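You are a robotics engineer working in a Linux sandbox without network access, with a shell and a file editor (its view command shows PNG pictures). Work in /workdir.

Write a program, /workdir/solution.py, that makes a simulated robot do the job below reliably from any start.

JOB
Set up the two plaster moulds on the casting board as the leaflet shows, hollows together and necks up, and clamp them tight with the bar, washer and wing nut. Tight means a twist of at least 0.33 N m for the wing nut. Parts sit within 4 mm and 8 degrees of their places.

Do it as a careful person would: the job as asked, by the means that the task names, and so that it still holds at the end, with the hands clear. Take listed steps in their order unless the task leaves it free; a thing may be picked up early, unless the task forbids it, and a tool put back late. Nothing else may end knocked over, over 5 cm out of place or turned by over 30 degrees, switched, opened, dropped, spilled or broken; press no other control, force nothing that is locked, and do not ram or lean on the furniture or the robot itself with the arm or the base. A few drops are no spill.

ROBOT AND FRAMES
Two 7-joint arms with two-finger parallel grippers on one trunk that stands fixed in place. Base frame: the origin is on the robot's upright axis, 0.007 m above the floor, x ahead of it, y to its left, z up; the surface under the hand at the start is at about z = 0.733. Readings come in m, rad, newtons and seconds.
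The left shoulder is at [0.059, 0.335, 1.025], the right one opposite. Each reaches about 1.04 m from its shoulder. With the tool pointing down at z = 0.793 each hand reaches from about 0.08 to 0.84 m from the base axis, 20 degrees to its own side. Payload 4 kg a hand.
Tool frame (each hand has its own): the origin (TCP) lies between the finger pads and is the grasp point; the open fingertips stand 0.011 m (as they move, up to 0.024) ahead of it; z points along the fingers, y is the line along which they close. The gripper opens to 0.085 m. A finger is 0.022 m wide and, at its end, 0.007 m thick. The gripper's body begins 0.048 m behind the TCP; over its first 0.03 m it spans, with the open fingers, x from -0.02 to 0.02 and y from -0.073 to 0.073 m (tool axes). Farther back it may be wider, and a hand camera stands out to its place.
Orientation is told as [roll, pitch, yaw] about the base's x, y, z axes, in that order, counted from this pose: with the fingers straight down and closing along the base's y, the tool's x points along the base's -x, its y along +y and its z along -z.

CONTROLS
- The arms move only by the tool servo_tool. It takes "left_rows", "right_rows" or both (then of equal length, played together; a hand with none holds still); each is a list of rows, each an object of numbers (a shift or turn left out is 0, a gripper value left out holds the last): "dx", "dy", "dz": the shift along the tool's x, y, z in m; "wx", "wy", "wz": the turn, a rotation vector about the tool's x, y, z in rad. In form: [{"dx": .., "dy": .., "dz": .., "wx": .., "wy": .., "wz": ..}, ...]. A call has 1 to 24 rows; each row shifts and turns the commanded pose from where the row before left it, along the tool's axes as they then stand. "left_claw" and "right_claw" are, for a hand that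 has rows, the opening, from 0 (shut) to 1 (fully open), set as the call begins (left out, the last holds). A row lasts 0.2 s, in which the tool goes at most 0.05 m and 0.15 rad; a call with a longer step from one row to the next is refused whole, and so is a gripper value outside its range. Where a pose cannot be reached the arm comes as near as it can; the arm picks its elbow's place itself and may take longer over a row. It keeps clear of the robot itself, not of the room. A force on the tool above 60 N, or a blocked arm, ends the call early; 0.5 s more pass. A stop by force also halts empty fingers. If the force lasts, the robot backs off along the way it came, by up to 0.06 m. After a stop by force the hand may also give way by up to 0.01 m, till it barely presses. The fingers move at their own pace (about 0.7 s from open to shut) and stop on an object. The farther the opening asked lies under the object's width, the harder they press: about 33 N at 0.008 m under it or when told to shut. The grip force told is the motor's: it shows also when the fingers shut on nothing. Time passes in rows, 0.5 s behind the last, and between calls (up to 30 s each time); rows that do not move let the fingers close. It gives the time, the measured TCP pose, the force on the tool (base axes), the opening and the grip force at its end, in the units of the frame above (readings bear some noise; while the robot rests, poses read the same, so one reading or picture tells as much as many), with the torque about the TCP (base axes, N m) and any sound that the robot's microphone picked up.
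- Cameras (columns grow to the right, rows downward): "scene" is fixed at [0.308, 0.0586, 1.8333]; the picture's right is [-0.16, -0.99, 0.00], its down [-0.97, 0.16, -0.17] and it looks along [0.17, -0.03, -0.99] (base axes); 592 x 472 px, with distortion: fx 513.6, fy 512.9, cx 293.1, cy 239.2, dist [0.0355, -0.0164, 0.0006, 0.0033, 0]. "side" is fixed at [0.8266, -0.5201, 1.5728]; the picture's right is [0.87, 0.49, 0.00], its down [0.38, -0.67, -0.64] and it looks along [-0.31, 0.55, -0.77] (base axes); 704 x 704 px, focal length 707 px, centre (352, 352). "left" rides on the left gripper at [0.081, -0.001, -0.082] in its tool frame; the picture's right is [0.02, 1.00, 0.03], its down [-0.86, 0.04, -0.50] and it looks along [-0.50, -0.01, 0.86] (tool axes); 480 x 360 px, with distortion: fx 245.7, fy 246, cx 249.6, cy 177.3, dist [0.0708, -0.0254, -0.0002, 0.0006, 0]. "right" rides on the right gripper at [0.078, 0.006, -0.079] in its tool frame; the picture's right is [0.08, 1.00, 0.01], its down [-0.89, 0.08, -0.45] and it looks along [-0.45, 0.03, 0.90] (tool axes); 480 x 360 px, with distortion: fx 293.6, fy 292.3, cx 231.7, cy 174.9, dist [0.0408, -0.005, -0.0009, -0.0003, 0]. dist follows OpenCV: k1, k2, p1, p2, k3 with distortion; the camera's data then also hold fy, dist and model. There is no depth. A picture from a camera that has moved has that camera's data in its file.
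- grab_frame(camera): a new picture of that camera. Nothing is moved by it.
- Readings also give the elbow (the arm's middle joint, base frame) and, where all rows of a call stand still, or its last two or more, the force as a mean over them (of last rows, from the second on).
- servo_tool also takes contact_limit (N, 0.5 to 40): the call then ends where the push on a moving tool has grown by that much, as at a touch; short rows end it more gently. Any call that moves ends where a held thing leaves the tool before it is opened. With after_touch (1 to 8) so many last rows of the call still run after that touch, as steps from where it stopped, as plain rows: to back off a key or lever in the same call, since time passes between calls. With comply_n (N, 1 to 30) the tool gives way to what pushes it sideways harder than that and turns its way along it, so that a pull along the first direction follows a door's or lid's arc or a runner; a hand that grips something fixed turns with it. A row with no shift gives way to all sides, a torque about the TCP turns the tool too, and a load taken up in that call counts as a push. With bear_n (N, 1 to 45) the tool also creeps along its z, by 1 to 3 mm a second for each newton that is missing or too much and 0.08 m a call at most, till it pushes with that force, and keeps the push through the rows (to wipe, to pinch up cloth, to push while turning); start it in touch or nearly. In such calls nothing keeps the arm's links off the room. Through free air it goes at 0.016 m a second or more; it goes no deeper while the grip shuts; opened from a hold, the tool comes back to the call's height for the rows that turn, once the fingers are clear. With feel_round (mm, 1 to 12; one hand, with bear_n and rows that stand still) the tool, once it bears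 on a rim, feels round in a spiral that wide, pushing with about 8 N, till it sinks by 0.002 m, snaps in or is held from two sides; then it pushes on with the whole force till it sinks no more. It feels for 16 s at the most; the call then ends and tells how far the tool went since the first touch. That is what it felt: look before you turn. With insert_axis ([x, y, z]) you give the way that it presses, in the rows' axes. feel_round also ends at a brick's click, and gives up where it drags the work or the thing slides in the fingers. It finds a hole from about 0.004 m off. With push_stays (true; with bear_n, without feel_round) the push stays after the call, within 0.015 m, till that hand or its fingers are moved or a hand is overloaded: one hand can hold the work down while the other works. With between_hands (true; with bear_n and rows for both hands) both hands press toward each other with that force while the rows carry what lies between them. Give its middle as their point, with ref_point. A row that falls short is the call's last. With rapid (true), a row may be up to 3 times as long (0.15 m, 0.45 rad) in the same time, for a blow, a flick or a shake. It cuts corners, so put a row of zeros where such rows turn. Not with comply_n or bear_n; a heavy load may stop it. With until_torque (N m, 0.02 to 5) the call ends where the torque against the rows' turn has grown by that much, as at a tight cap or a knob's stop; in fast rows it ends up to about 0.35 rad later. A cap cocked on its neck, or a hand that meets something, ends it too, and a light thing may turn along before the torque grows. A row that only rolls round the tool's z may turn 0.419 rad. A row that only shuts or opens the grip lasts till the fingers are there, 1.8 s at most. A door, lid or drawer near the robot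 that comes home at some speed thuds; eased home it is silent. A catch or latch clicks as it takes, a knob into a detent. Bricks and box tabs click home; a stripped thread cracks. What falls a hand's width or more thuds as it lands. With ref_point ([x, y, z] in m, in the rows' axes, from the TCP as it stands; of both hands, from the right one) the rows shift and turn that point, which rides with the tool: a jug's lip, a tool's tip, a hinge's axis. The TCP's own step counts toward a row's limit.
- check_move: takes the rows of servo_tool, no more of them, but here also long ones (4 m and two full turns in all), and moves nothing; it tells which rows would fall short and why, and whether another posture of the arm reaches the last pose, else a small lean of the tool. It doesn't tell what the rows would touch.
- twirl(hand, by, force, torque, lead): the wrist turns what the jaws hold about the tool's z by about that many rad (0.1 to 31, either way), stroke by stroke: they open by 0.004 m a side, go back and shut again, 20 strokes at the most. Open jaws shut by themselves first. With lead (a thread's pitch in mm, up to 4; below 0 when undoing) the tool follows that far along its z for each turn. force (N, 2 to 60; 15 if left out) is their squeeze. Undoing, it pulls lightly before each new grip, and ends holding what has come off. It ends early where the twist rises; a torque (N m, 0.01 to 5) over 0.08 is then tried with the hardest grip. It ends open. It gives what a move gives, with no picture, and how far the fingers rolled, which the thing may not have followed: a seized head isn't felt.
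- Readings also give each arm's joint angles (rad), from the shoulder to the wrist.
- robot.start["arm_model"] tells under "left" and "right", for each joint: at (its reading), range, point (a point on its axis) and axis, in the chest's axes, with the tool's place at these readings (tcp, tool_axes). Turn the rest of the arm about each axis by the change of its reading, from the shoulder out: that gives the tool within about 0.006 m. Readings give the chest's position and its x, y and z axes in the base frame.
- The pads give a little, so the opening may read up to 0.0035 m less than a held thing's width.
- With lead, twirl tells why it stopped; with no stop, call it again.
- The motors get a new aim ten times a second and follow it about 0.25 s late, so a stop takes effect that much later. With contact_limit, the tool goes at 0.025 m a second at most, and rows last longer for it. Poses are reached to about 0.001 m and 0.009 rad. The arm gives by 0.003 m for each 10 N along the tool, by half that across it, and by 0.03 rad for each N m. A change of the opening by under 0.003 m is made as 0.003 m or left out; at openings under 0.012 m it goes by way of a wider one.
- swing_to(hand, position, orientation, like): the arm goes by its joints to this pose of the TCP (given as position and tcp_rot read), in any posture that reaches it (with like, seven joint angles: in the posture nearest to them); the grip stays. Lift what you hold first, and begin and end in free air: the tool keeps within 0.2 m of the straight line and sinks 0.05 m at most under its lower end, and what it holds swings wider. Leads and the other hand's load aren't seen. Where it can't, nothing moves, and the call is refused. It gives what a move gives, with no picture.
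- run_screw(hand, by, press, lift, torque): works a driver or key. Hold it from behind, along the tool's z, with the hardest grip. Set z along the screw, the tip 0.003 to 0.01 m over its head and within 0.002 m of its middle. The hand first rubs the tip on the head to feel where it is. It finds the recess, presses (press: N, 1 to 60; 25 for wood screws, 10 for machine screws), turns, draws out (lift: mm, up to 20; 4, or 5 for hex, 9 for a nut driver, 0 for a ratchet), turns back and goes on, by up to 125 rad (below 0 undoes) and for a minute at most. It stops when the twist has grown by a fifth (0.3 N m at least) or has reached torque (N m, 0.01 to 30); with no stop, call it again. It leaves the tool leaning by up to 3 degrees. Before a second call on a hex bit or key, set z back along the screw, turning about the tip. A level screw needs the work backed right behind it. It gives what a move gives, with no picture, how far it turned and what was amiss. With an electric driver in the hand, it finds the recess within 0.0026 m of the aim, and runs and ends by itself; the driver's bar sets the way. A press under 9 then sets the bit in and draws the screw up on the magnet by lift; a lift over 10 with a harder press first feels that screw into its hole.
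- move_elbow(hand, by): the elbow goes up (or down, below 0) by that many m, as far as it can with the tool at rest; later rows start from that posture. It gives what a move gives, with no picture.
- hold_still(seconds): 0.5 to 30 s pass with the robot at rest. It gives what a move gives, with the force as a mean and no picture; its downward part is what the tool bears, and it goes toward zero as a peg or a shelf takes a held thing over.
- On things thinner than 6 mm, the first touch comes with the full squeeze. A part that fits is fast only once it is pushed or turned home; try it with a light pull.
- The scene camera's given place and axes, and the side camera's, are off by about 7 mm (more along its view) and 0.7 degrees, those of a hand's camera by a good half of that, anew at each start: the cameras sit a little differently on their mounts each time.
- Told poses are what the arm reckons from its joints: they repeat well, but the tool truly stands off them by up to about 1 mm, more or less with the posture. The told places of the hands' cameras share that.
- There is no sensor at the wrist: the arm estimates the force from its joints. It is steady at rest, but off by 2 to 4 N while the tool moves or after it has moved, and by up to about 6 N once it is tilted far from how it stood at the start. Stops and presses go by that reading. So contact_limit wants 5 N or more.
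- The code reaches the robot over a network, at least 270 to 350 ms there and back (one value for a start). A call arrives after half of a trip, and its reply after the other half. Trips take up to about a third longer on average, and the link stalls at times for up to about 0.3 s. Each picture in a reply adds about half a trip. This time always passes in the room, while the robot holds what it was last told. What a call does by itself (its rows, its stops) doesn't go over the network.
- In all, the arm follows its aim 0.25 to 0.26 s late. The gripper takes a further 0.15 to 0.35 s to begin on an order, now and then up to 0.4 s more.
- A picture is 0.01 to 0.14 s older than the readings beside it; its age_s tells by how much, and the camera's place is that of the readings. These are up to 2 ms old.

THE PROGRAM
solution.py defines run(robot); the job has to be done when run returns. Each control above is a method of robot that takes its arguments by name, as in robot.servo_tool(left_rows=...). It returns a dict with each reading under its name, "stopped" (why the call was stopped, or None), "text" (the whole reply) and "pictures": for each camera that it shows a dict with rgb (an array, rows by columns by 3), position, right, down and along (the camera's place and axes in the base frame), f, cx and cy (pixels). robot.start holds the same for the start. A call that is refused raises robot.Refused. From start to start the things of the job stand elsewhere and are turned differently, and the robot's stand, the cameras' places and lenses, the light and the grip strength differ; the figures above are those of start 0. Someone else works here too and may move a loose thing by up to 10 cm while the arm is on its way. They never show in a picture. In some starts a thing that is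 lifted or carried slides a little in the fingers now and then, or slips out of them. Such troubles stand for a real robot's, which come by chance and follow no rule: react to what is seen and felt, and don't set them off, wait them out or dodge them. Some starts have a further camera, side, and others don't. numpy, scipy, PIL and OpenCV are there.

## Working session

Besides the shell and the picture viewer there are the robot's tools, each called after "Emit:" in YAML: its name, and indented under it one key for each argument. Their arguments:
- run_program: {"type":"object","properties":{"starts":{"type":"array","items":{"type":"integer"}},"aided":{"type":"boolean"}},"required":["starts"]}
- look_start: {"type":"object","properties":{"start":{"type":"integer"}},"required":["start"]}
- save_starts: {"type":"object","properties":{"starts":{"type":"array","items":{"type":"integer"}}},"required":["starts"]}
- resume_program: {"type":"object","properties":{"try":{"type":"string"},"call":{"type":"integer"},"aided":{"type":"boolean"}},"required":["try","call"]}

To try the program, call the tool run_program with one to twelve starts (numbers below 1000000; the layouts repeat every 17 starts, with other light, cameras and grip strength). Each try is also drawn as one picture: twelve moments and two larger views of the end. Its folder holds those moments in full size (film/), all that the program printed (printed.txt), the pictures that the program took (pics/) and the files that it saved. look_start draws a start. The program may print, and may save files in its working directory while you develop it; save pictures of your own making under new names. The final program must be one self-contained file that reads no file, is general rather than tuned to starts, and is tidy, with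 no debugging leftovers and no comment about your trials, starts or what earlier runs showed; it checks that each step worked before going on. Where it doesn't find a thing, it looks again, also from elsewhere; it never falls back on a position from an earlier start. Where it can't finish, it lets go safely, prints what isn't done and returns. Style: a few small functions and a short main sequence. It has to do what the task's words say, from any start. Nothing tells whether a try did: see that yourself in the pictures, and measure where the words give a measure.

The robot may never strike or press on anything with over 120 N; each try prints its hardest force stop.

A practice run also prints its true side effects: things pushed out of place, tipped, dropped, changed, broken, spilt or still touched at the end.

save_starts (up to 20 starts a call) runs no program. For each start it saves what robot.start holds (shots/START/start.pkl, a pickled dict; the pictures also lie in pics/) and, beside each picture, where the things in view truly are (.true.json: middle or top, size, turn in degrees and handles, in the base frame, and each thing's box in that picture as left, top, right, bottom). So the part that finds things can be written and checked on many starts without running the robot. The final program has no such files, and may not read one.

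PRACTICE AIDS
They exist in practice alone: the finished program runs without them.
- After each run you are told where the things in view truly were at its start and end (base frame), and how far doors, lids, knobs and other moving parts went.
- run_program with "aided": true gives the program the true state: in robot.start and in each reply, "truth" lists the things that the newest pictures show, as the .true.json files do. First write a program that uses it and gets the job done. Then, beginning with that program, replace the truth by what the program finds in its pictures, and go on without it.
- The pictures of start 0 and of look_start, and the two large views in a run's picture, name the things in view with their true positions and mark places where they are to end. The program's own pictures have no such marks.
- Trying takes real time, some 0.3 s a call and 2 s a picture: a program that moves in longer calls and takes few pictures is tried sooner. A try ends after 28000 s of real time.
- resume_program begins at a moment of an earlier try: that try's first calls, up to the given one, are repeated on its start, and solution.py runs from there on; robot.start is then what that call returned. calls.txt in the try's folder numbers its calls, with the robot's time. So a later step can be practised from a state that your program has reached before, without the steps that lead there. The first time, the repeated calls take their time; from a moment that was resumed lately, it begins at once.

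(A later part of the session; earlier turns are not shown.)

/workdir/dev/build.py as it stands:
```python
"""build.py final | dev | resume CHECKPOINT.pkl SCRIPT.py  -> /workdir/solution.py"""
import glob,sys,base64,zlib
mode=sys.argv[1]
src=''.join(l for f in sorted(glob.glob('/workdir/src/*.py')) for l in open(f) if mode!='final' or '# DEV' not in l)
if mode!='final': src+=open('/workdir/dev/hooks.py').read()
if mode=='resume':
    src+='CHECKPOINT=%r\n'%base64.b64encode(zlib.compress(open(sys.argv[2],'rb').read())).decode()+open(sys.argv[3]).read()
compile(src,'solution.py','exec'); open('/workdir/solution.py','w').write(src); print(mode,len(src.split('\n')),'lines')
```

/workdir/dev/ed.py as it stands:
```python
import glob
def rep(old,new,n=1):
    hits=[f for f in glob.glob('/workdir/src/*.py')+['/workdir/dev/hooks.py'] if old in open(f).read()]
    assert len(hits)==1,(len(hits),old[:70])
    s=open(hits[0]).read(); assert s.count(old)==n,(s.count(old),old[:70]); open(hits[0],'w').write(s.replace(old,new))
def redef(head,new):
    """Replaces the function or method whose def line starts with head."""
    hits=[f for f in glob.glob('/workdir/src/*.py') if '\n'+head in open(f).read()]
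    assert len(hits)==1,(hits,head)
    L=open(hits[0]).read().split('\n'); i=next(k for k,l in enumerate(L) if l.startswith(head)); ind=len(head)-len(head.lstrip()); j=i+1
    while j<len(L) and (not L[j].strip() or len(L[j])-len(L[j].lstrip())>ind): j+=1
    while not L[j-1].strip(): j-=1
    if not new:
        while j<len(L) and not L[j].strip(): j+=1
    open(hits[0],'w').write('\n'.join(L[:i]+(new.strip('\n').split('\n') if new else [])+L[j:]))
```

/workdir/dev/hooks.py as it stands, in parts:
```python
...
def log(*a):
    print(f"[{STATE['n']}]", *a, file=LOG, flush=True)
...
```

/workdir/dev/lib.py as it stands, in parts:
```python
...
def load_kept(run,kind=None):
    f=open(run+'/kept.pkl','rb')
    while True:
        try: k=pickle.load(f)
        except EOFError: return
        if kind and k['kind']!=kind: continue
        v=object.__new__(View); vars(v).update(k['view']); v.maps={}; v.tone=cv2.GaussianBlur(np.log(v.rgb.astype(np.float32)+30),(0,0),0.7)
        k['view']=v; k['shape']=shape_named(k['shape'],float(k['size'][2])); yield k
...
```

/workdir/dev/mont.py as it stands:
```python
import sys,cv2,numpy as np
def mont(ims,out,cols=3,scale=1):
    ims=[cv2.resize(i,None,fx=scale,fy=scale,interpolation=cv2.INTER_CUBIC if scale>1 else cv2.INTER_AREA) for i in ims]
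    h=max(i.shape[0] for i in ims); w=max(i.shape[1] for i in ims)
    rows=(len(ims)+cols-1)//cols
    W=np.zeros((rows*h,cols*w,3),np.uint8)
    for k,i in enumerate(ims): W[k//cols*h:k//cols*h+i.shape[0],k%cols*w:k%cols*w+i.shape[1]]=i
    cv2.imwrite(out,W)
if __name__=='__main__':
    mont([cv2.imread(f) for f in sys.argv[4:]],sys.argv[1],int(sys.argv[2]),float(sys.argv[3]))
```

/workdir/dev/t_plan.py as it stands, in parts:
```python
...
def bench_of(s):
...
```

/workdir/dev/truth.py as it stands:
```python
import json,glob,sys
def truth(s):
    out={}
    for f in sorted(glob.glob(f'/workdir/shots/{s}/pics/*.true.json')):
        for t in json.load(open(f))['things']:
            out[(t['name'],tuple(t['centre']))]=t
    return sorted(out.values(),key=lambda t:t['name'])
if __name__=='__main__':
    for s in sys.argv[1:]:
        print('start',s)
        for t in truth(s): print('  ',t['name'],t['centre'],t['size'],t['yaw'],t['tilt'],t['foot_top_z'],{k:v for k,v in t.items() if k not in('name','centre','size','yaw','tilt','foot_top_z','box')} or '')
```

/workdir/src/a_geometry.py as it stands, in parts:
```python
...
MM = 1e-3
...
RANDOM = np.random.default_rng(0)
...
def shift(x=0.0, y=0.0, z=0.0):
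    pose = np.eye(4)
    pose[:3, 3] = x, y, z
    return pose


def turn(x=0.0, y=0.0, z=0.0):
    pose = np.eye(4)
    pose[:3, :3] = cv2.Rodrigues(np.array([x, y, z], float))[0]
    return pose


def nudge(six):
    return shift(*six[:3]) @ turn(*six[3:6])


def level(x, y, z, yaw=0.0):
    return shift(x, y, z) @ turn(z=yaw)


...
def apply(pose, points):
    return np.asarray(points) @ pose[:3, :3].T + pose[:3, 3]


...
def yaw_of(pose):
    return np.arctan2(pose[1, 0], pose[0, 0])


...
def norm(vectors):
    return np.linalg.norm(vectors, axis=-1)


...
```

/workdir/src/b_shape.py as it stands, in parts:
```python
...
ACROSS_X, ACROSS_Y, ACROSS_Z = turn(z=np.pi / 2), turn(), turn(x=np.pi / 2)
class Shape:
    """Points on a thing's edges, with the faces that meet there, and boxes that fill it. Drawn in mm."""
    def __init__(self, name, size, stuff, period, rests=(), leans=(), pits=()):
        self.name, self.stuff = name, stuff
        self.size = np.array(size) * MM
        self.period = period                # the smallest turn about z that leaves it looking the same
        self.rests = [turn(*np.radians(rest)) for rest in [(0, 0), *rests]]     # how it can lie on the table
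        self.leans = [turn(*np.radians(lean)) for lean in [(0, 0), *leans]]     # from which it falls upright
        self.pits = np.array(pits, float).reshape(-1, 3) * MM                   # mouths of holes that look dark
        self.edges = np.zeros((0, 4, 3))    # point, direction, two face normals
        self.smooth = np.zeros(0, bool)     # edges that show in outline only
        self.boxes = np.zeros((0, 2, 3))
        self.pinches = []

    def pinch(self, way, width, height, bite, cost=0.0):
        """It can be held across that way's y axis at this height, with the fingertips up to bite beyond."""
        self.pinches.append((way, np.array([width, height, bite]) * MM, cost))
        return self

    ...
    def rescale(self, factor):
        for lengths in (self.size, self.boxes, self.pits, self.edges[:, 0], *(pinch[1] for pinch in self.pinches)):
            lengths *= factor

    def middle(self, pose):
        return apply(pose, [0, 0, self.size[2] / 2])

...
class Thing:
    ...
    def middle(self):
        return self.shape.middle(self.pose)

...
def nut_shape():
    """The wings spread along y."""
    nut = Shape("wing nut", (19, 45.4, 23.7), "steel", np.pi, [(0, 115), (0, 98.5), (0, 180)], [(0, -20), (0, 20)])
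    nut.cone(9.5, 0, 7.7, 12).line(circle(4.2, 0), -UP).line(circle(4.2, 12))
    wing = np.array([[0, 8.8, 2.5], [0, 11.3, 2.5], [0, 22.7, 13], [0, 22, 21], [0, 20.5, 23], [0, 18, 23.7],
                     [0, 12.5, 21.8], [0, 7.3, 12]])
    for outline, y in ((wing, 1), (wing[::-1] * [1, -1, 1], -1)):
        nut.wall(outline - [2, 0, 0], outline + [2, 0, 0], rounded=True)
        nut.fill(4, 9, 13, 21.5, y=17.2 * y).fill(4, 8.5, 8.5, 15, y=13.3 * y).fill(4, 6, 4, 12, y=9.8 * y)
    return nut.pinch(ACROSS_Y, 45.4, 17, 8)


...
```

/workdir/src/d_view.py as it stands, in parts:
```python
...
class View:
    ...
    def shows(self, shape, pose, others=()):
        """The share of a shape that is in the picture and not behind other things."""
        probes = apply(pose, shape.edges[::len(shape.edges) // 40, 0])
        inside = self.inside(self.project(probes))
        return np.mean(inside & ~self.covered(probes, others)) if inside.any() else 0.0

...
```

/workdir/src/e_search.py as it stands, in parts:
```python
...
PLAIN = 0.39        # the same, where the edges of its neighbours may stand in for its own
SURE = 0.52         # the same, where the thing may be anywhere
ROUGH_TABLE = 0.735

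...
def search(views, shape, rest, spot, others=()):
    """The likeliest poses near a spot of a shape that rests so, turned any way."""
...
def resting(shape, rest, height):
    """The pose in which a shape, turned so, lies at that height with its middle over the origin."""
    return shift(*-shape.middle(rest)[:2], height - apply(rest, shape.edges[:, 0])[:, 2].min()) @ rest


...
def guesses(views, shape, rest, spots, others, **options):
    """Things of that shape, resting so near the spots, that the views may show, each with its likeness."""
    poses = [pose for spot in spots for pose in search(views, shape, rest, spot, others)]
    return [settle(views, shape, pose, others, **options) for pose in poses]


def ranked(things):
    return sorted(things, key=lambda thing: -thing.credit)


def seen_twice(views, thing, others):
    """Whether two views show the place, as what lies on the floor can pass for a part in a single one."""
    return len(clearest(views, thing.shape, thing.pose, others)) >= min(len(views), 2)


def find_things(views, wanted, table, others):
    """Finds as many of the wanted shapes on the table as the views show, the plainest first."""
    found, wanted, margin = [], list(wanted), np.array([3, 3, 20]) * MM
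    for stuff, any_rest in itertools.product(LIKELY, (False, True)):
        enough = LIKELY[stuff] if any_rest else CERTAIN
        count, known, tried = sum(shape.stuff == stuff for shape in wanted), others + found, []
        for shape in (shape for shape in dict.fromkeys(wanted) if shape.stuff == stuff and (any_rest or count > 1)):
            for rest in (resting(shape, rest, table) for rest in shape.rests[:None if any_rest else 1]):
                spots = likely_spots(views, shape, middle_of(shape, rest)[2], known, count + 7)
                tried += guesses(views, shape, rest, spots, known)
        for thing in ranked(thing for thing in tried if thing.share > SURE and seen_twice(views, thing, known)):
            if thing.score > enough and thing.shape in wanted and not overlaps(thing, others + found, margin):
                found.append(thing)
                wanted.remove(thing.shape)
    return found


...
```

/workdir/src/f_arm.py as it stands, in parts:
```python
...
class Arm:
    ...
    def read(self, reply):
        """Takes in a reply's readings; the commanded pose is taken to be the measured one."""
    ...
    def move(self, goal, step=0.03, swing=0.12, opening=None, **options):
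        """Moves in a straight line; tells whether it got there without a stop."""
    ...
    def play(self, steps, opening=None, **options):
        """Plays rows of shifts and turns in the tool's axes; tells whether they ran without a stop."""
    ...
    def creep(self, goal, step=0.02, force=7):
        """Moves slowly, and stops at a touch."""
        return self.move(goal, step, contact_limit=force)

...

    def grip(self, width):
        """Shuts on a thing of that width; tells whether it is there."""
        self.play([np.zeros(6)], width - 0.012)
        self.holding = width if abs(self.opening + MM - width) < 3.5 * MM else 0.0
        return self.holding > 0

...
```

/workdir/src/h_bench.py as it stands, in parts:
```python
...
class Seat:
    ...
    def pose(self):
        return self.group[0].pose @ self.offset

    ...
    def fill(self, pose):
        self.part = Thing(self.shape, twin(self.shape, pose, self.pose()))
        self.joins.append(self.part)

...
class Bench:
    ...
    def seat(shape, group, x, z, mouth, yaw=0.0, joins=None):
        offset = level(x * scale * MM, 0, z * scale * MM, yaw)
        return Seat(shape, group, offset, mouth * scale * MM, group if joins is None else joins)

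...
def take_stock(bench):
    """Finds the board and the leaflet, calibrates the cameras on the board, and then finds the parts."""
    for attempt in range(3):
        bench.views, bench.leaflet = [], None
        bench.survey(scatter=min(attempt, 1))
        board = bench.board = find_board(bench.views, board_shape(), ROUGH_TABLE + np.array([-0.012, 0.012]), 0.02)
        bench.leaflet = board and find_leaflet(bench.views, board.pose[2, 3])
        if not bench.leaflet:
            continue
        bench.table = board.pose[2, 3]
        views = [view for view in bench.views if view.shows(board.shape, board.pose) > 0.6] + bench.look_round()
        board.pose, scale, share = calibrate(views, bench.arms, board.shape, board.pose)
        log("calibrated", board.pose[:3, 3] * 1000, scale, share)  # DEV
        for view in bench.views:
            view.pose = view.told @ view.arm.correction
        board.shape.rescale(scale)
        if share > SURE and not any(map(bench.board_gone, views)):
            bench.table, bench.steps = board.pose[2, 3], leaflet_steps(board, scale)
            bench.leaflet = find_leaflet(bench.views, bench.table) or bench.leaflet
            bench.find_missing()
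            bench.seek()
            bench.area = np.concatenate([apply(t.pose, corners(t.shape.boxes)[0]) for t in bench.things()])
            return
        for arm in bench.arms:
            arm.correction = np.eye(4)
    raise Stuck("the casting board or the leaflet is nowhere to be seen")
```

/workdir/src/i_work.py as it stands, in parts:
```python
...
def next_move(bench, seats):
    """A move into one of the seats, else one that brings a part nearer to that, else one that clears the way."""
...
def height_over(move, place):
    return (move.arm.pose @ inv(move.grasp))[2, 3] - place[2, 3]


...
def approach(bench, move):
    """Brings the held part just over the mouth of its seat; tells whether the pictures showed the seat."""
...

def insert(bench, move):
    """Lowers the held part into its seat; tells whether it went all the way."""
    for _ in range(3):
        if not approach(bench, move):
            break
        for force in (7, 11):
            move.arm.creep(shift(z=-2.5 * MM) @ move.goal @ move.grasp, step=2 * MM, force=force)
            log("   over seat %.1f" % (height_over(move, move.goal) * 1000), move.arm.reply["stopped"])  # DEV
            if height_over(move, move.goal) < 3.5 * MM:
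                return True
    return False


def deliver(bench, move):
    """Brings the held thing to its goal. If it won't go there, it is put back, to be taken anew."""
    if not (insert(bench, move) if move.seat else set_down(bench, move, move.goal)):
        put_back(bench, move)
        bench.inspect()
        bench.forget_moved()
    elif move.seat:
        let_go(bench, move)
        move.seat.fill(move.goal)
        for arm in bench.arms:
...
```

```bash
cd /workdir && python3 - <<'E'
import glob,re,collections
C=collections.defaultdict(collections.Counter)
for d in sorted(glob.glob('runs/02[578]*/log.txt')):
    name=None; seq=[]
    for l in open(d):
        if 'MOVE' in l or 'END' in l:
            if seq: C[name][len(seq)]+=1
            if len(seq)>2: print(d,name,seq)
            seq=[]; m=re.search(r'(foot|half|collar|bar|washer|nut)',l); name=m and m.group(1)
        elif 'over seat' in l: seq.append(float(re.search(r'seat ([-\d.]+)',l).group(1)))
for k,v in C.items(): print(k,dict(v))
E
cat dev/hooks.py | head -120
```

```text
runs/025_start124/log.txt washer [19.2, 19.4, -1.7]
runs/025_start128/log.txt washer [21.1, 21.4, -0.3]
runs/025_start129/log.txt nut [6.9, 7.1, -0.3]
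runs/027_start143/log.txt foot [6.1, 5.6, -0.3]
runs/027_start143/log.txt half [7.7, 7.8, 8.7, 8.6, 8.0, 7.9]
runs/028_start141/log.txt washer [18.8, 19.0, 18.7, 18.9, 18.9, 19.0]
foot {1: 71, 3: 1}
half {1: 141, 2: 1, 6: 1}
collar {1: 66}
bar {1: 33}
washer {1: 28, 3: 2, 6: 1, 2: 3}
nut {1: 32, 3: 1}


# ---- development hooks
import pickle, time, traceback, os, base64, io
np.set_printoptions(precision=1, suppress=True, linewidth=200)
PROBE = False
LOG = open('log.txt', 'w'); CALLS = open('trace.txt', 'w'); STATE = dict(n=0, truth=[], all={}, t=0, pic=0)
def log(*a):
    print(f"[{STATE['n']}]", *a, file=LOG, flush=True)
class Spy:
    def __init__(s, r): s.r = r; s.start = r.start; s.Refused = r.Refused
    def __getattr__(s, name):
        def f(**k):
            brief = {a: (b if not a.endswith('rows') else (len(b), [round(sum(r.get(c, 0) for r in b) * 1000, 1) for c in ('dx', 'dy', 'dz', 'wx', 'wy', 'wz')])) for a, b in k.items() if a not in ('like', 'position', 'orientation')}
            STATE['n'] += 1
            try: r = getattr(s.r, name)(**k)
            except s.r.Refused as e:
                print(STATE['n'], name, brief, 'REFUSED', e, file=CALLS, flush=True); log('REFUSED', name, e); raise
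            h = k.get('hand') or ('left' if 'left_rows' in k else 'right')
            if name == 'grab_frame':
                STATE['truth'] = r.get('truth') or []
                for t in STATE['truth']: STATE['all'][(t['name'], round(t['centre'][0] * 50), round(t['centre'][1] * 50))] = t
                print(STATE['n'], 'look', k, file=CALLS, flush=True)
            else:
                print(STATE['n'], name[:5], brief, '-> t%.0f' % r['t'], np.array(r[h + '_position']) * 1000, 'F', r[h + '_wrist_force'], 'T', r[h + '_ft_torque'], 'o', r[h + '_opening'], 'g', r[h + '_grasp_force'], 'q', np.array(r[h + '_joint angles']), r['stopped'] or '', [l for l in r['text'].split('\n') if not l.startswith(('left_', 'right_', 'chest', 't:'))], file=CALLS, flush=True)
            return r
        return f
def true_err(shape, pose, pool=None):
    name = {'washer': 'thrust washer'}.get(shape.name, shape.name)
    tt = [t for t in (STATE['truth'] if pool is None else pool) if t['name'] == name]
    if not tt: return '-'
    m = shape.middle(pose); t = min(tt, key=lambda t: norm(m - t['centre'])); per = shape.period or 1e-3
    dy = yaw_of(pose) - np.radians(t['yaw']) - (np.pi / 2 if name == 'wing nut' else 0)
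    return f"err {(m - t['centre']) * 1000} yaw {np.degrees((dy + per / 2) % per - per / 2):.1f} tilt {np.degrees(np.arccos(min(pose[2, 2], 1))):.1f}/{t['tilt']}"
def snap(view, items, tag):
    z = 2; im = cv2.resize(np.ascontiguousarray(view.rgb[:, :, ::-1]), None, fx=z, fy=z, interpolation=cv2.INTER_CUBIC)
    for k, (shape, pose, o) in enumerate(items):
        for u in (visible_edges(view, shape, pose, o)[1] + 0.5) * z - 0.5: cv2.circle(im, tuple(np.round(u).astype(int)), 1, [(0, 255, 0), (0, 0, 255), (255, 0, 255), (255, 200, 0)][k % 4], -1)
    cv2.putText(im, f"{STATE['n']} {tag}", (5, 25), 0, 0.9, (0, 255, 255), 2)
    cv2.imwrite(f"o{STATE['n']:03d}_{tag}.jpg", im)
def keep(kind, view, **k):
    with open('kept.pkl', 'ab') as f: pickle.dump(dict(k, kind=kind, n=STATE['n'], truth=STATE['truth'], view={a: b for a, b in vars(view).items() if a not in ('tone', 'maps', 'arm')}), f)
def log_found(found):
    for t in found: log('  found', t.shape.name, t.middle() * 1000, '%.2f/%.2f' % (t.score, t.share), true_err(t.shape, t.pose, STATE['all'].values()))
def log_review(thing, best, wanted, view):
    d = apart(thing.shape, thing.pose, best.pose)
    if wanted: keep('review', view, shape=thing.shape.name, size=thing.shape.size, pose=thing.pose, fitted=best.pose)
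    if wanted or d > .005 or best.score < LIKELY[thing.shape.stuff]:
        log('   review' if wanted else '   other', thing.shape.name, '%.2f (%.2f %.2f) moved %.1f' % (best.score, *STATE['scores'], d * 1000), true_err(best.shape, best.pose))
        snap(view, [(best.shape, best.pose, ())], 'review' if wanted else 'other')
def log_move(m):
    a, b = m.thing.pose @ m.grasp, m.goal @ m.grasp
    log('MOVE', m.thing.shape.name, m.arm.name, 'seat' if m.seat else 'SIDE', 'cost %.2f' % m.cost, 'from', a[:3, 3] * 1000, 'to', b[:3, 3] * 1000, 'tilts', np.degrees(np.arcsin([a[2, 0], b[2, 0]])), 'w %.0f gap %.0f' % (m.width * 1000, m.gap * 1000), 'cpu %.0f' % time.process_time())
def log_held(view, m):
    keep('held', view, shape=m.thing.shape.name, size=m.thing.shape.size, grasp=STATE.get('prior'), fitted=m.grasp)
    p = view.tool @ inv(m.grasp); log('      ', true_err(m.thing.shape, p)); STATE['held'] = (m.thing.shape, p, ()); snap(view, [STATE['held']], 'held')
def log_track(view, seat, share, bench):
    log('   track %.2f' % share, true_err(seat.group[0].shape, seat.group[0].pose))
    snap(view, [(t.shape, t.pose, bench.things(but=t)) for t in seat.group], 'track')
def log_seated(bench, views, part, x, share):
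    view = views[-1]
    log('   seated' if len(views) == 1 else '   inspected', part.shape.name, '%.2f' % share, x * 1000, 'goal', true_err(part.shape, part.pose)); snap(view, [(part.shape, part.pose @ nudge(x), bench.things(but=part))], 'seated')
def log_nut(arm, twist):
    v = arm.look(); t = {t['name']: t for t in STATE['truth']}
    n, b = t.get('wing nut'), t.get('casting board')
    log('   twist %.2f' % twist, *(('nut', np.array(n['centre']) * 1000, n['yaw'], n['tilt'], 'board', np.array(b['centre']) * 1000, b['yaw']) if n and b else ()), 'tcp', arm.pose[:3, 3] * 1000, '%.0f' % np.degrees(yaw_of(arm.pose)))
def checkpoint(bench, move=None):
    done = [s for st in bench.steps for s in st if s.part]
    if PROBE and len(done) in (1, 3, 5, 7, 9, 10) and len(done) != STATE.get('probed'):
        STATE['probed'] = len(done); old = list(bench.views); views = bench.look_round(); bench.views = old
        log('probe board %.2f' % fit([(v, bench.board.shape, bench.things(but=bench.board)) for v in views], lambda x: [bench.board.pose @ level(*x)] * 6, [.003, .003, 5e-5, .03])[1])
        for s in done[-4:]: log('probe present', bench.sits(views, s.part))
        for s in bench.next_seats(): log('probe absent', bench.sits(views, Thing(s.shape, s.pose())))
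    views, bench.views = bench.views, []
    with open(f"cp{STATE['n']:03d}.pkl", 'wb') as f: pickle.dump(_flat((bench, move)), f)
    bench.views = views
def _flat(root):
    objs = {}
    def walk(o):
        if isinstance(o, Spy): return ('$robot',)
        if isinstance(o, (Bench, Arm, Thing, Shape, Seat, Move, list)):
            if id(o) not in objs:
                objs[id(o)] = None
                objs[id(o)] = ('list', [walk(v) for v in o]) if isinstance(o, list) else (type(o).__name__, {k: walk(v) for k, v in vars(o).items() if k != 'reply'})
            return ('$ref', id(o))
        return ('$val', o)
    return [walk(o) for o in root], objs
def _unflat(data, robot):
    roots, objs = data
    made = {k: [] if c == 'list' else object.__new__(globals()[c]) for k, (c, _) in objs.items()}
    def get(v): return robot if v[0] == '$robot' else made[v[1]] if v[0] == '$ref' else v[1]
    for k, (c, d) in objs.items():
        if c == 'list': made[k].extend(get(v) for v in d)
        else: vars(made[k]).update({a: get(v) for a, v in d.items()})
    return [get(r) for r in roots]
def restore(robot):
    import zlib
    bench, move = _unflat(pickle.loads(zlib.decompress(base64.b64decode(CHECKPOINT))), robot)
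    for a in bench.arms: a.tried = getattr(a, 'tried', []); a.holding = a.holding * (abs(robot.start[a.name + "_opening"] - a.holding) < .005 if a.name + "_opening" in robot.start else 0); a.read(robot.hold_still(seconds=0.5))
    scale = bench.board.shape.size[2] / board_shape().size[2]; new = {}
    for o in bench.things() + [s for st in bench.steps for s in st]:
        if o.shape.name not in new:
            new[o.shape.name] = globals()[o.shape.name.split()[-1] + '_shape']()
            if o.shape.name != 'leaflet': new[o.shape.name].rescale(scale)
        o.shape = new[o.shape.name]
    return bench, move
_run = run
def run(robot):
    try: (resumed if 'resumed' in globals() else _run)(Spy(robot))
    except Exception: log(traceback.format_exc()); print(traceback.format_exc()[-600:])
    log('END cpu %.0f' % time.process_time())
```

```bash
cd /workdir && export OMP_NUM_THREADS=1 OPENBLAS_NUM_THREADS=1 && python3 - <<'E'
exec(open('dev/ed.py').read())
rep('''def nudge(six):''','''def tumbled(x, y, z=0.0):
    """Turned by so many degrees about its own x, y and z in turn."""
    return turn(x=np.radians(x)) @ turn(y=np.radians(y)) @ turn(z=np.radians(z))


def nudge(six):''')
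rep('''        self.rests = [turn(*np.radians(rest)) for rest in [(0, 0), *rests]]     # how it can lie on the table
        self.leans = [turn(*np.radians(lean)) for lean in [(0, 0), *leans]]     # from which it falls upright
        self.pits = np.array(pits, float).reshape(-1, 3) * MM                   # mouths of holes that look dark
''','''        self.rests = [tumbled(*rest) for rest in [(0, 0), *rests]]      # how it can lie on the table
        self.leans = [tumbled(*lean) for lean in [(0, 0), *leans]]      # from which it falls upright
        self.pits = np.array(pits, float).reshape(-1, 3) * MM           # mouths of holes that look dark
''')
rep('''    nut = Shape("wing nut", (19, 45.4, 23.7), "steel", np.pi, [(0, 115), (0, 98.5), (0, 180)], [(0, -20), (0, 20)])
''','''    rests = [(0, 115), (0, 98.5, -11.5), (0, 98.5, 11.5), (0, 180)]
    nut = Shape("wing nut", (19, 45.4, 23.7), "steel", np.pi, rests, leans=[(0, -20), (0, 20)])
''')
rep('''    return nut.pinch(ACROSS_Y, 45.4, 17, 8)
''','''        nut.pinch(tumbled(0, 0, 11.5 * y), 44.5, 17, 8, cost=0.4)
    return nut.pinch(ACROSS_Y, 45.4, 17, 8)
''')
rep('''SURE = 0.52         # the same, where the thing may be anywhere
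''','''SURE = {"wood": 0.52, "white": 0.52, "steel": 0.44, "dark": 0.44}       # the same, where the thing may be anywhere
''')
rep('''        for thing in ranked(thing for thing in tried if thing.share > SURE and seen_twice(views, thing, known)):''',
'''        for thing in ranked(thing for thing in tried if thing.share > SURE[stuff] and seen_twice(views, thing, known)):''')
rep('''if share > SURE and not any''','''if share > SURE["wood"] and not any''')
rep('''    def grip(self, width):''','''    def feel_way(self):
        """Bears down, and feels round till what it holds sinks."""
        self.play([np.zeros(6)], bear_n=10, feel_round=3, insert_axis=(-self.pose[2, :3]).tolist())

    def grip(self, width):''')
redef('def insert(','''
def insert(bench, move):
    """Lowers the held part into its seat, feeling for the way in if it catches; tells whether it went all the way."""
    def sinks(force):
        move.arm.creep(shift(z=-2.5 * MM) @ move.goal @ move.grasp, step=2 * MM, force=force)
        log("   over seat %.1f" % (height_over(move, move.goal) * 1000), move.arm.reply["stopped"])  # DEV
        return height_over(move, move.goal) < 3.5 * MM

    for _ in range(3):
        if not approach(bench, move):
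            break
        if OFFSET and _ == 0:  # DEV
            move.grasp = turn(z=(a := RANDOM.uniform(0, 6.3))) @ shift(OFFSET) @ turn(z=-a) @ move.grasp  # DEV
            move.arm.creep(move.goal @ shift(0, 0, move.seat.mouth + 2 * MM) @ move.grasp)  # DEV
        if sinks(7) or sinks(11):
            return True
        move.arm.feel_way()
        log("   FELT %.1f" % (height_over(move, move.goal) * 1000), move.arm.reply["stopped"])  # DEV
        if height_over(move, move.goal) < 3.5 * MM:
            return True
    return False
''')
rep('PROBE = False','PROBE = False; OFFSET = 0.0022')
E
python3 dev/build.py dev; cat dev/lib.py | head -40; cat dev/state.py; ls runs | tail -30; grep -n "nut" runs/02[578]*/log.txt | grep -E "tilt (98|99)" | cut -c1-150 | head -20
```

```text
dev 1694 lines
import glob,sys,pickle,time
sys.path.insert(0,'/workdir/dev')
exec(''.join(l for f in sorted(glob.glob('/workdir/src/*.py')) for l in open(f) if '# DEV' not in l))
from mont import mont
from truth import truth
np.set_printoptions(precision=2,suppress=True,linewidth=200)
SCALES=np.array([100.,97.86,98.35,102.18,102.08,98.35,102.04,100.78,98.16,105.78,112.13,107.09,107.38,97.4,111.4,104.19,109.12])*0.00949
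def S(s): return np.diag([s,s,s,1.])
def draw(view,items,z=2,crop=None,size=None):
    im=cv2.resize(np.ascontiguousarray(view.rgb[:,:,::-1]),None,fx=z,fy=z,interpolation=cv2.INTER_CUBIC); allp=[]
    for k,(shape,pose,*o) in enumerate(items):
        _,px,_=visible_edges(view,shape,pose,o[0] if o else ())
        for u in (px+0.5)*z-0.5: cv2.circle(im,tuple(np.round(u).astype(int)),1 if z>2 else 0,[(0,255,0),(0,0,255),(255,0,255),(255,200,0)][k%4],-1)
        allp.append(px)
    if crop and len(allp[0]):
        p=allp[0]*z; c=(p.max(0)+p.min(0))/2; r=int((p.max(0)-p.min(0)).max()+crop*z)
        im=cv2.resize(cv2.getRectSubPix(im,(r,r),tuple(c)),(size,size),interpolation=cv2.INTER_AREA)
    return im
class FakeArm:
    def __init__(self,name): self.name=name; self.correction=np.eye(4); self.side=1 if name=='left' else -1
def load_shots(f):
    out=[]; arms={n:FakeArm(n) for n in('left','right')}
    for x in pickle.load(open(f,'rb')):
        T=np.eye(4); T[:3,:3]=x['R']; T[:3,3]=x['p']; a=arms[x['hand']]; a.pose=T; a.opening=x['opening']
        v=View(x['pic'],a); v.tag=x['tag']; v.name=x['hand']; v.opening=x['opening']; v.truth=x.get('truth'); out.append(v)
    return out
def load_run(run, start=None):
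    """Views of a run from its pics/ and trace.txt, by call number."""
    import json,re,os
    from PIL import Image
    s=int(run.rstrip('/').split('start')[1]); st=os.path.exists(f'/workdir/shots/{s}') and pickle.load(open(f'/workdir/shots/{s}/start.pkl','rb'))
    arms={n:FakeArm(n) for n in('left','right')}; mount={}
    def told(p):
        T=shift(*p['position']); T[:3,:3]=Rotation.from_matrix(np.column_stack([p['right'],p['down'],p['along']])).as_matrix(); return T
    if not st:
        byf={round(k['view'].focal[0]):inv(k['view'].tool)@k['view'].told for k in load_kept(run)}
        for n in arms: f0=json.load(open(glob.glob(run+f'/pics/*_{n}.json')[0]))['f']; mount[n]=byf[min(byf,key=lambda f:abs(f-f0))]
    for n in arms if st else ():
        T=shift(*st[n+'_position']); T[:3,:3]=Rotation.from_euler('xyz',st[n+'_tcp_rot']).as_matrix()@DOWN[:3,:3]; mount[n]=inv(T)@told(st['pictures'][n])
    files=sorted(f for f in glob.glob(run+'/pics/*.json') if not os.path.basename(f).startswith('000')); out={}; op={'left':.085,'right':.085}; k=0
"""Offline: bench as of a checkpoint, with a run's views."""
exec(open('/workdir/dev/lib.py').read())
_h=open('/workdir/dev/hooks.py').read(); exec(_h[_h.index('def _unflat'):_h.index('def restore')])
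def bench_at(run,n):
    cps=sorted(glob.glob(run+'/cp*.pkl')); f=[c for c in cps if int(c[-7:-4])<=n][-1]
    b,_=_unflat(pickle.load(open(f,'rb')),None)
    if not hasattr(b,'board'): b.board,b.leaflet=b.standing[:2]
    V,arms=load_run(run)
    for a,t in zip(arms,b.arms): a.correction=t.correction; t.tried=[]
    for v in V.values(): v.pose=v.told@v.arm.correction
    scale=b.board.shape.size[2]/board_shape().size[2]; new={}
    def fresh(s):
        if s.name not in new:
            new[s.name]=globals()[s.name.split()[-1]+'_shape']()
            if s.name!='leaflet': new[s.name].rescale(scale)
        return new[s.name]
    for o in b.things()+[s for st in b.steps for s in st]: o.shape=fresh(o.shape)
    return b,V
def drop(b,name,near=None):
    c=[t for t in b.loose if name in t.shape.name]; t=min(c,key=lambda t:norm(t.middle()[:2]-near)) if near else c[0]; b.loose.remove(t); return t
def show(t): return f"{t.shape.name} {t.middle()*1000} tilt {np.degrees(np.arccos(np.clip(t.pose[2,2],-1,1))):.0f} yaw {np.degrees(yaw_of(t.pose)):.0f} score {t.score:.2f} share {t.share:.2f} credit {t.credit:.1f}"
def showmove(m):
    a,g=m.thing.pose@m.grasp,m.goal@m.grasp
    return f"{m.arm.name} {'seat' if m.seat else 'side'} cost {m.cost:.2f} from {a[:3,3]*1000} z{a[:3,2]} to {g[:3,3]*1000} z{g[:3,2]} w {m.width*1000:.0f} gap {m.gap*1000:.0f} goal tilt {np.degrees(np.arccos(np.clip(m.goal[2,2],-1,1))):.0f}"
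025_start127
025_start128
025_start129
025_start130
025_start132
026_start120
027_start131
027_start133
027_start134
027_start135
027_start136
027_start137
027_start138
027_start139
027_start140
027_start141
027_start142
027_start143
028_start141
028_start143
028_start144
028_start145
028_start146
028_start147
028_start148
028_start149
028_start150
028_start151
028_start152
028_start153
runs/025_start121/log.txt:140:[311]    review wing nut 0.78 (0.80 0.64) moved 7.8 err [ 2.8 -0.3  2. ] yaw -0.7 tilt 98.5/115
runs/025_start122/log.txt:135:[317]    review wing nut 0.80 (0.76 0.66) moved 7.6 err [-0.4 -0.2  0. ] yaw -0.3 tilt 98.5/115
runs/025_start122/log.txt:136:[319]    review wing nut 0.82 (0.82 0.69) moved 0.1 err [-0.4 -0.2 -0. ] yaw -0.3 tilt 98.5/115
runs/025_start123/log.txt:139:[280]    review wing nut 0.81 (0.74 0.64) moved 7.2 err [-0.1 -0.3 -0. ] yaw 0.3 tilt 98.5/115
runs/025_start123/log.txt:140:[282]    review wing nut 0.83 (0.83 0.64) moved 0.6 err [ 0.5 -0.3 -0.2] yaw 0.2 tilt 98.5/115
runs/025_start123/log.txt:142:[287]    review wing nut 0.77 (0.77 0.69) moved 1.1 err [ 0.7 -1.3 -0.2] yaw 0.0 tilt 98.5/115
runs/025_start123/log.txt:143:[289]    review wing nut 0.83 (0.83 0.58) moved 0.9 err [ 0.1 -1.1 -0.3] yaw 0.4 tilt 98.5/115
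runs/025_start128/log.txt:142:[264]    review wing nut 0.82 (0.77 0.63) moved 7.7 err [1.1 1.  0.8] yaw 0.2 tilt 98.5/115
runs/025_start128/log.txt:146:[269]    review wing nut 0.81 (0.79 0.69) moved 7.4 err [0.7 0.3 0.8] yaw 0.1 tilt 98.5/115
runs/025_start128/log.txt:148:[272]    review wing nut 0.80 (0.80 0.69) moved 1.1 err [1.3 1.  0.7] yaw 0.3 tilt 98.5/115
runs/025_start128/log.txt:149:[274]    review wing nut 0.79 (0.79 0.59) moved 1.1 err [2.1 1.7 0.7] yaw 0.3 tilt 98.5/115
runs/025_start132/log.txt:154:[309]    review wing nut 0.77 (0.77 0.71) moved 6.3 err [-0.6 -0.6  0.3] yaw -0.4 tilt 98.5/115
runs/025_start132/log.txt:155:[311]    review wing nut 0.79 (0.79 0.66) moved 0.5 err [-0.3 -0.3  0.3] yaw -0.6 tilt 98.5/115
runs/027_start133/log.txt:151:[338]   found wing nut [ 521.9 -241.4  751.2] 0.78/0.53 err [-0.1 -0.4 -0.8] yaw 7.9 tilt 98.5/98
runs/027_start133/log.txt:153:[342]    review wing nut 0.79 (0.79 0.63) moved 2.0 err [ 0.   0.1 -0.9] yaw 4.2 tilt 98.5/98
runs/027_start133/log.txt:154:[344]    review wing nut 0.70 (0.70 0.49) moved 3.6 err [-0.7 -0.4 -1. ] yaw 10.6 tilt 98.5/98
runs/027_start133/log.txt:155:[346]    review wing nut 0.29 (0.12 0.39) moved 4.9 err [-1.2 -1.1 -0.7] yaw 1.0 tilt 98.5/98
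runs/027_start133/log.txt:156:[368]   found wing nut [ 522.3 -241.1  751.9] 0.52/0.56 err [ 0.3 -0.1 -0.1] yaw 0.0 tilt 98.5/98
runs/027_start133/log.txt:158:[370]    review wing nut 0.81 (0.81 0.63) moved 2.5 err [ 0.1  0.2 -0.2] yaw 4.9 tilt 98.5/98
runs/027_start133/log.txt:159:[372]    review wing nut 0.73 (0.73 0.50) moved 1.7 err [ 0.   0.1 -0.3] yaw 8.5 tilt 98.5/98
```

```bash
cd /workdir && export OMP_NUM_THREADS=1 OPENBLAS_NUM_THREADS=1 && sed -n 40,80p dev/lib.py && cat > dev/t_nut.py <<'E'
from lib import *
import collections
R=collections.defaultdict(list)
for run in sorted(glob.glob('/workdir/runs/02[578]*')):
    try: K=load_kept(run)
    except Exception as e: continue
    for k in K:
        if k['kind']!='review' or k['shape']!='wing nut': continue
        tt=[t for t in k['truth'] if t['name']=='wing nut']
        if not tt: continue
        t=tt[0]; sh=nut_shape(); sh.rescale(k['size'][2]/sh.size[2]); v=k['view']
        if norm(sh.middle(k['pose'])-t['centre'])>.01 or v.shows(sh,k['pose'])<.9: continue
        table=apply(k['pose'],sh.edges[:,0])[:,2].min()
        best=[(ranked(guesses([v],sh,resting(sh,r,table),[sh.middle(k['pose'])],()))+[Thing(sh,k['pose'])])[0] for r in sh.rests]
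        c=[b.credit for b in best]; tilt=round(t['tilt'])
        R[tilt].append([c[0],c[1],max(c[2:4]),c[4],best[int(np.argmax(c))].share])
        if 90<tilt<105: print(run[-12:],k['n'],tilt,np.array(c),[round(b.share,2) for b in best])
for tilt,r in R.items():
    r=np.array(r); print(tilt,len(r),np.bincount(r[:,:4].argmax(1),minlength=4),'ratio 98/115',np.percentile(r[:,2]/np.maximum(r[:,1],1e-3),[0,10,50,90,100]))
E
time python3 dev/t_nut.py
```

```text
    files=sorted(f for f in glob.glob(run+'/pics/*.json') if not os.path.basename(f).startswith('000')); out={}; op={'left':.085,'right':.085}; k=0
    if not glob.glob(run+'/pics/000*'): files=files[-sum(' look ' in l[:12] for l in open(run+'/trace.txt')):]
    for l in open(run+'/trace.txt'):
        n='left' if 'left' in l.split('->')[0] else 'right'
        if ' look ' not in l[:12]:
            m=re.search(r' o ([\d.]+)',l); op[n]=float(m.group(1)) if m else op[n]; continue
        if k>=len(files): break
        p=json.load(open(files[k])); p['rgb']=np.array(Image.open(files[k][:-4]+'png').convert('RGB')); k+=1
        a=arms[n]; a.pose=told(p)@inv(mount[n]); a.opening=op[n]; out[int(l.split()[0])]=View(p,a)
    return out,list(arms.values())
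@functools.cache
def shape_named(name,z):
    s=globals()[name.split()[-1]+'_shape'](); s.rescale(z/s.size[2]); return s
def load_kept(run,kind=None):
    f=open(run+'/kept.pkl','rb')
    while True:
        try: k=pickle.load(f)
        except EOFError: return
        if kind and k['kind']!=kind: continue
        v=object.__new__(View); vars(v).update(k['view']); v.maps={}; v.tone=cv2.GaussianBlur(np.log(v.rgb.astype(np.float32)+30),(0,0),0.7)
        k['view']=v; k['shape']=shape_named(k['shape'],float(k['size'][2])); yield k
def nearest_truth(k,pose):
    tt=[t for t in k['truth'] if t['name'].split()[-1]==k['shape'].name.split()[-1]]
    return min(tt,key=lambda t:norm(k['shape'].middle(pose)-t['centre']),default=None)
real	0m6.478s
user	0m4.579s
sys	0m0.718s
```

```bash
cd /workdir && export OMP_NUM_THREADS=1 OPENBLAS_NUM_THREADS=1 && sed -i "s/k\['shape'\]!='wing nut'/k['shape'].name!='wing nut'/" dev/t_nut.py && time python3 dev/t_nut.py
```

```text
027_start133 342 98 [10.62 43.54 62.83 73.47  8.24] [np.float64(0.32), np.float64(0.57), np.float64(0.63), np.float64(0.66), np.float64(0.32)]
027_start133 344 98 [ 8.44 22.99 21.63 69.35 16.59] [np.float64(0.31), np.float64(0.42), np.float64(0.4), np.float64(0.63), np.float64(0.35)]
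027_start133 346 98 [1.29 4.05 5.26 1.55 4.21] [np.float64(0.19), np.float64(0.27), np.float64(0.29), np.float64(0.18), np.float64(0.29)]
027_start133 370 98 [ 7.18 38.41 58.16 78.9   8.52] [np.float64(0.31), np.float64(0.51), np.float64(0.59), np.float64(0.66), np.float64(0.31)]
027_start133 372 98 [ 7.18 28.69 25.17 58.74 10.59] [np.float64(0.29), np.float64(0.45), np.float64(0.4), np.float64(0.59), np.float64(0.31)]
027_start133 374 98 [3.15 3.42 4.04 5.58 1.86] [np.float64(0.2), np.float64(0.21), np.float64(0.21), np.float64(0.25), np.float64(0.17)]
027_start133 397 98 [ 8.29 39.36 66.67 84.3   8.51] [np.float64(0.32), np.float64(0.51), np.float64(0.63), np.float64(0.69), np.float64(0.32)]
027_start133 399 98 [ 5.99 27.15 28.85 56.36 11.63] [np.float64(0.28), np.float64(0.44), np.float64(0.43), np.float64(0.58), np.float64(0.33)]
027_start133 401 98 [3.29 7.34 3.88 4.02 2.12] [np.float64(0.2), np.float64(0.27), np.float64(0.23), np.float64(0.21), np.float64(0.18)]
027_start133 424 98 [12.08 28.02 70.64 77.45  7.76] [np.float64(0.34), np.float64(0.47), np.float64(0.65), np.float64(0.68), np.float64(0.37)]
027_start133 426 98 [ 7.19 25.62 39.98 63.11  4.84] [np.float64(0.29), np.float64(0.42), np.float64(0.5), np.float64(0.61), np.float64(0.25)]
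027_start133 428 98 [ 5.83 12.5  32.81 47.59  2.52] [np.float64(0.26), np.float64(0.31), np.float64(0.46), np.float64(0.52), np.float64(0.18)]
027_start135 357 98 [13.16 30.56 77.8  66.95 10.07] [np.float64(0.41), np.float64(0.5), np.float64(0.71), np.float64(0.67), np.float64(0.38)]
027_start135 359 98 [ 5.29 23.11 76.88 47.6   7.9 ] [np.float64(0.26), np.float64(0.42), np.float64(0.67), np.float64(0.56), np.float64(0.35)]
027_start135 361 98 [ 5.55 23.1  47.1  23.76  4.68] [np.float64(0.25), np.float64(0.4), np.float64(0.6), np.float64(0.46), np.float64(0.24)]
027_start135 432 98 [12.08 48.57 83.36 98.68  9.64] [np.float64(0.37), np.float64(0.59), np.float64(0.72), np.float64(0.77), np.float64(0.38)]
027_start135 434 98 [ 5.73 32.91 64.56 91.64  5.43] [np.float64(0.26), np.float64(0.49), np.float64(0.63), np.float64(0.73), np.float64(0.28)]
027_start135 436 98 [ 5.37 23.5  25.19 55.35  2.96] [np.float64(0.24), np.float64(0.4), np.float64(0.46), np.float64(0.64), np.float64(0.21)]
028_start145 307 98 [ 6.94 53.83 77.36 80.25  9.83] [np.float64(0.29), np.float64(0.62), np.float64(0.69), np.float64(0.69), np.float64(0.34)]
028_start145 309 98 [ 5.45 36.86 76.43 53.72  9.66] [np.float64(0.27), np.float64(0.52), np.float64(0.65), np.float64(0.55), np.float64(0.31)]
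028_start145 311 98 [ 2.64  7.3  36.91  4.61  2.54] [np.float64(0.21), np.float64(0.29), np.float64(0.59), np.float64(0.26), np.float64(0.2)]
028_start145 337 98 [ 5.72 30.49 70.01 25.58 12.3 ] [np.float64(0.28), np.float64(0.45), np.float64(0.62), np.float64(0.41), np.float64(0.32)]
028_start145 339 98 [2.49 3.55 1.97 2.94 1.23] [np.float64(0.22), np.float64(0.26), np.float64(0.2), np.float64(0.22), np.float64(0.2)]
028_start145 362 98 [12.5  38.72 87.62 78.91  8.09] [np.float64(0.41), np.float64(0.52), np.float64(0.72), np.float64(0.7), np.float64(0.37)]
028_start145 364 98 [ 5.53 24.01 80.06 53.07  5.25] [np.float64(0.28), np.float64(0.41), np.float64(0.68), np.float64(0.57), np.float64(0.28)]
028_start145 366 98 [ 8.22 13.05 53.34 35.08  4.74] [np.float64(0.31), np.float64(0.31), np.float64(0.56), np.float64(0.45), np.float64(0.25)]
028_start152 292 98 [11.87 25.61 83.27 73.9  20.39] [np.float64(0.37), np.float64(0.45), np.float64(0.71), np.float64(0.67), np.float64(0.52)]
028_start152 294 98 [10.02 22.88 67.36 50.29 10.8 ] [np.float64(0.32), np.float64(0.4), np.float64(0.62), np.float64(0.54), np.float64(0.4)]
028_start152 296 98 [ 4.43  9.6  40.64 19.98  3.53] [np.float64(0.22), np.float64(0.27), np.float64(0.5), np.float64(0.35), np.float64(0.21)]
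028_start152 328 98 [ 6.08 27.69 59.12 12.59 14.69] [np.float64(0.26), np.float64(0.43), np.float64(0.58), np.float64(0.3), np.float64(0.35)]
028_start152 330 98 [1.75 3.47 3.04 3.83 0.  ] [np.float64(0.2), np.float64(0.22), np.float64(0.24), np.float64(0.24), 0.0]
028_start152 353 98 [12.11 31.32 78.59 60.74  7.88] [np.float64(0.38), np.float64(0.49), np.float64(0.69), np.float64(0.62), np.float64(0.38)]
028_start152 355 98 [ 5.97 23.49 74.86 43.21  2.87] [np.float64(0.26), np.float64(0.4), np.float64(0.66), np.float64(0.52), np.float64(0.23)]
028_start152 357 98 [10.19 13.13 44.24 21.2   5.89] [np.float64(0.3), np.float64(0.3), np.float64(0.51), np.float64(0.38), np.float64(0.24)]
115 164 [  0 125  38   1] ratio 98/115 [0.1  0.32 0.64 1.23 2.62]
0 101 [101   0   0   0] ratio 98/115 [0.42 0.63 0.98 1.46 3.55]
98 34 [ 0  2 32  0] ratio 98/115 [0.55 1.36 2.33 3.68 5.06]
real	1m53.192s
user	1m46.638s
sys	0m1.808s
```

```bash
cd /workdir && export OMP_NUM_THREADS=1 OPENBLAS_NUM_THREADS=1 && cat > dev/t_nutplan.py <<'E'
from t_plan import *
for s in map(int,sys.argv[1:]):
  for r in (1,2,3,4):
    b=bench_of(s)
    for step in b.steps[:-1]:
        for seat in step: b.loose.remove([t for t in b.loose if t.shape is seat.shape][0]); seat.fill(seat.pose())
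    n=b.loose[0]; n.pose=level(*n.middle()[:2],0,RANDOM.uniform(0,6.3))@resting(n.shape,n.shape.rests[r],b.table)
    seats=b.steps[-1]; o=''
    for _ in range(4):
        t0=time.time(); m=next_move(b,seats)
        if not m: o+=' NONE'; break
        a,c=m.thing.pose@m.grasp,m.goal@m.grasp
        o+=f" | {m.arm.name[0]} c{m.cost:.1f} w{m.width/n.shape.size[1]*45.4:.1f} t{np.degrees(np.arcsin(a[2,0])):.0f}/{np.degrees(np.arcsin(a[2,1])):.0f}>{np.degrees(np.arcsin(c[2,0])):.0f}/{np.degrees(np.arcsin(c[2,1])):.0f} up{m.goal[2,2]:.2f} {time.time()-t0:.0f}s"
        if m.seat: break
        n.pose=m.goal if m.goal[2,2]<.9 else level(*m.goal[:2,3],b.table,yaw_of(m.goal))
    print(s,r,o,flush=True)
E
(python3 dev/t_nutplan.py 0 3 7 > /tmp/a.txt 2>&1 &) ; python3 dev/t_nutplan.py 10 12 15; sleep 5; cat /tmp/a.txt
```

```text
10 1  | l c0.1 w45.4 t0/0>0/0 up-0.42 1s | r c1.5 w45.4 t-40/0>55/0 up0.94 0s | l c0.0 w45.4 t0/0>0/0 up1.00 0s
10 2  | l c1.5 w44.5 t-33/0>45/-4 up0.94 1s | l c0.0 w45.4 t0/0>0/0 up1.00 0s
10 3  | l c1.5 w44.5 t39/-0>-40/-4 up0.94 1s | l c0.0 w45.4 t0/0>0/0 up1.00 0s
10 4  | l c1.1 w45.4 t-10/0>55/0 up-0.42 32s | l c1.5 w45.4 t55/-0>-40/-0 up0.94 0s | l c0.0 w45.4 t0/0>0/0 up1.00 0s
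12 1  | l c0.1 w45.4 t0/0>0/0 up-0.42 1s | l c1.5 w45.4 t-40/0>55/0 up0.94 1s | l c0.0 w45.4 t0/0>0/0 up1.00 0s
12 2  | r c0.5 w44.5 t-1/-0>-1/-0 up-0.15 2s | r c1.6 w44.5 t-29/0>50/-4 up0.94 2s | l c0.0 w45.4 t0/0>0/0 up1.00 0s
12 3  | r c0.5 w44.5 t-1/0>-1/0 up-0.15 2s | l c1.6 w44.5 t-24/0>55/4 up0.94 1s | l c0.0 w45.4 t0/0>0/0 up1.00 0s
12 4  | r c1.1 w45.4 t-10/0>55/0 up-0.42 26s | l c1.5 w45.4 t-35/0>60/0 up0.94 1s | l c0.0 w45.4 t0/0>0/0 up1.00 0s
15 1  | l c1.5 w45.4 t55/0>-40/0 up0.94 5s | r c0.0 w45.4 t0/0>0/0 up1.00 0s
15 2  | r c1.5 w44.5 t-39/0>40/-4 up0.94 2s | r c0.0 w45.4 t0/0>0/0 up1.00 0s
15 3  | r c1.5 w44.5 t39/-0>-40/-4 up0.94 3s | r c0.0 w45.4 t0/0>0/0 up1.00 0s
15 4  | r c1.1 w45.4 t-10/0>55/0 up-0.42 29s | r c1.5 w45.4 t-40/0>55/0 up0.94 1s | r c0.0 w45.4 t0/0>0/0 up1.00 0s
0 1  | l c1.5 w45.4 t-40/0>55/0 up0.94 1s | l c0.0 w45.4 t0/0>0/0 up1.00 0s
0 2  | l c1.5 w44.5 t-38/0>40/-4 up0.94 2s | l c0.0 w45.4 t0/0>0/0 up1.00 0s
0 3  | l c1.5 w44.5 t-39/0>40/4 up0.94 2s | l c0.0 w45.4 t0/0>0/0 up1.00 0s
0 4  | l c1.1 w45.4 t-10/0>55/0 up-0.42 25s | r c1.5 w45.4 t-40/0>55/0 up0.94 1s | l c0.0 w45.4 t0/0>0/0 up1.00 0s
3 1  | l c1.5 w45.4 t55/0>-40/0 up0.94 1s | l c0.0 w45.4 t0/0>0/0 up1.00 0s
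3 2  | r c1.5 w44.5 t44/0>-35/4 up0.94 1s | l c0.0 w45.4 t0/0>0/0 up1.00 0s
3 3  | r c1.5 w44.5 t44/-0>-35/-4 up0.94 1s | l c0.0 w45.4 t0/0>0/0 up1.00 0s
3 4  | r c1.1 w45.4 t-10/0>55/0 up-0.42 15s | l c1.7 w45.4 t-35/0>60/0 up0.94 0s | l c0.0 w45.4 t0/0>0/0 up1.00 0s
7 1  | r c1.5 w45.4 t-40/0>55/0 up0.94 1s | l c0.0 w45.4 t0/0>0/0 up1.00 0s
7 2  | l c1.5 w44.5 t-39/0>40/-4 up0.94 1s | l c0.0 w45.4 t0/0>0/0 up1.00 0s
7 3  | l c1.5 w44.5 t-38/0>40/4 up0.94 1s | l c0.0 w45.4 t0/0>0/0 up1.00 0s
7 4  | l c1.1 w45.4 t-10/0>55/0 up-0.42 30s | l c1.5 w45.4 t-40/0>55/0 up0.94 0s | l c0.0 w45.4 t0/0>0/0 up1.00 0s
```

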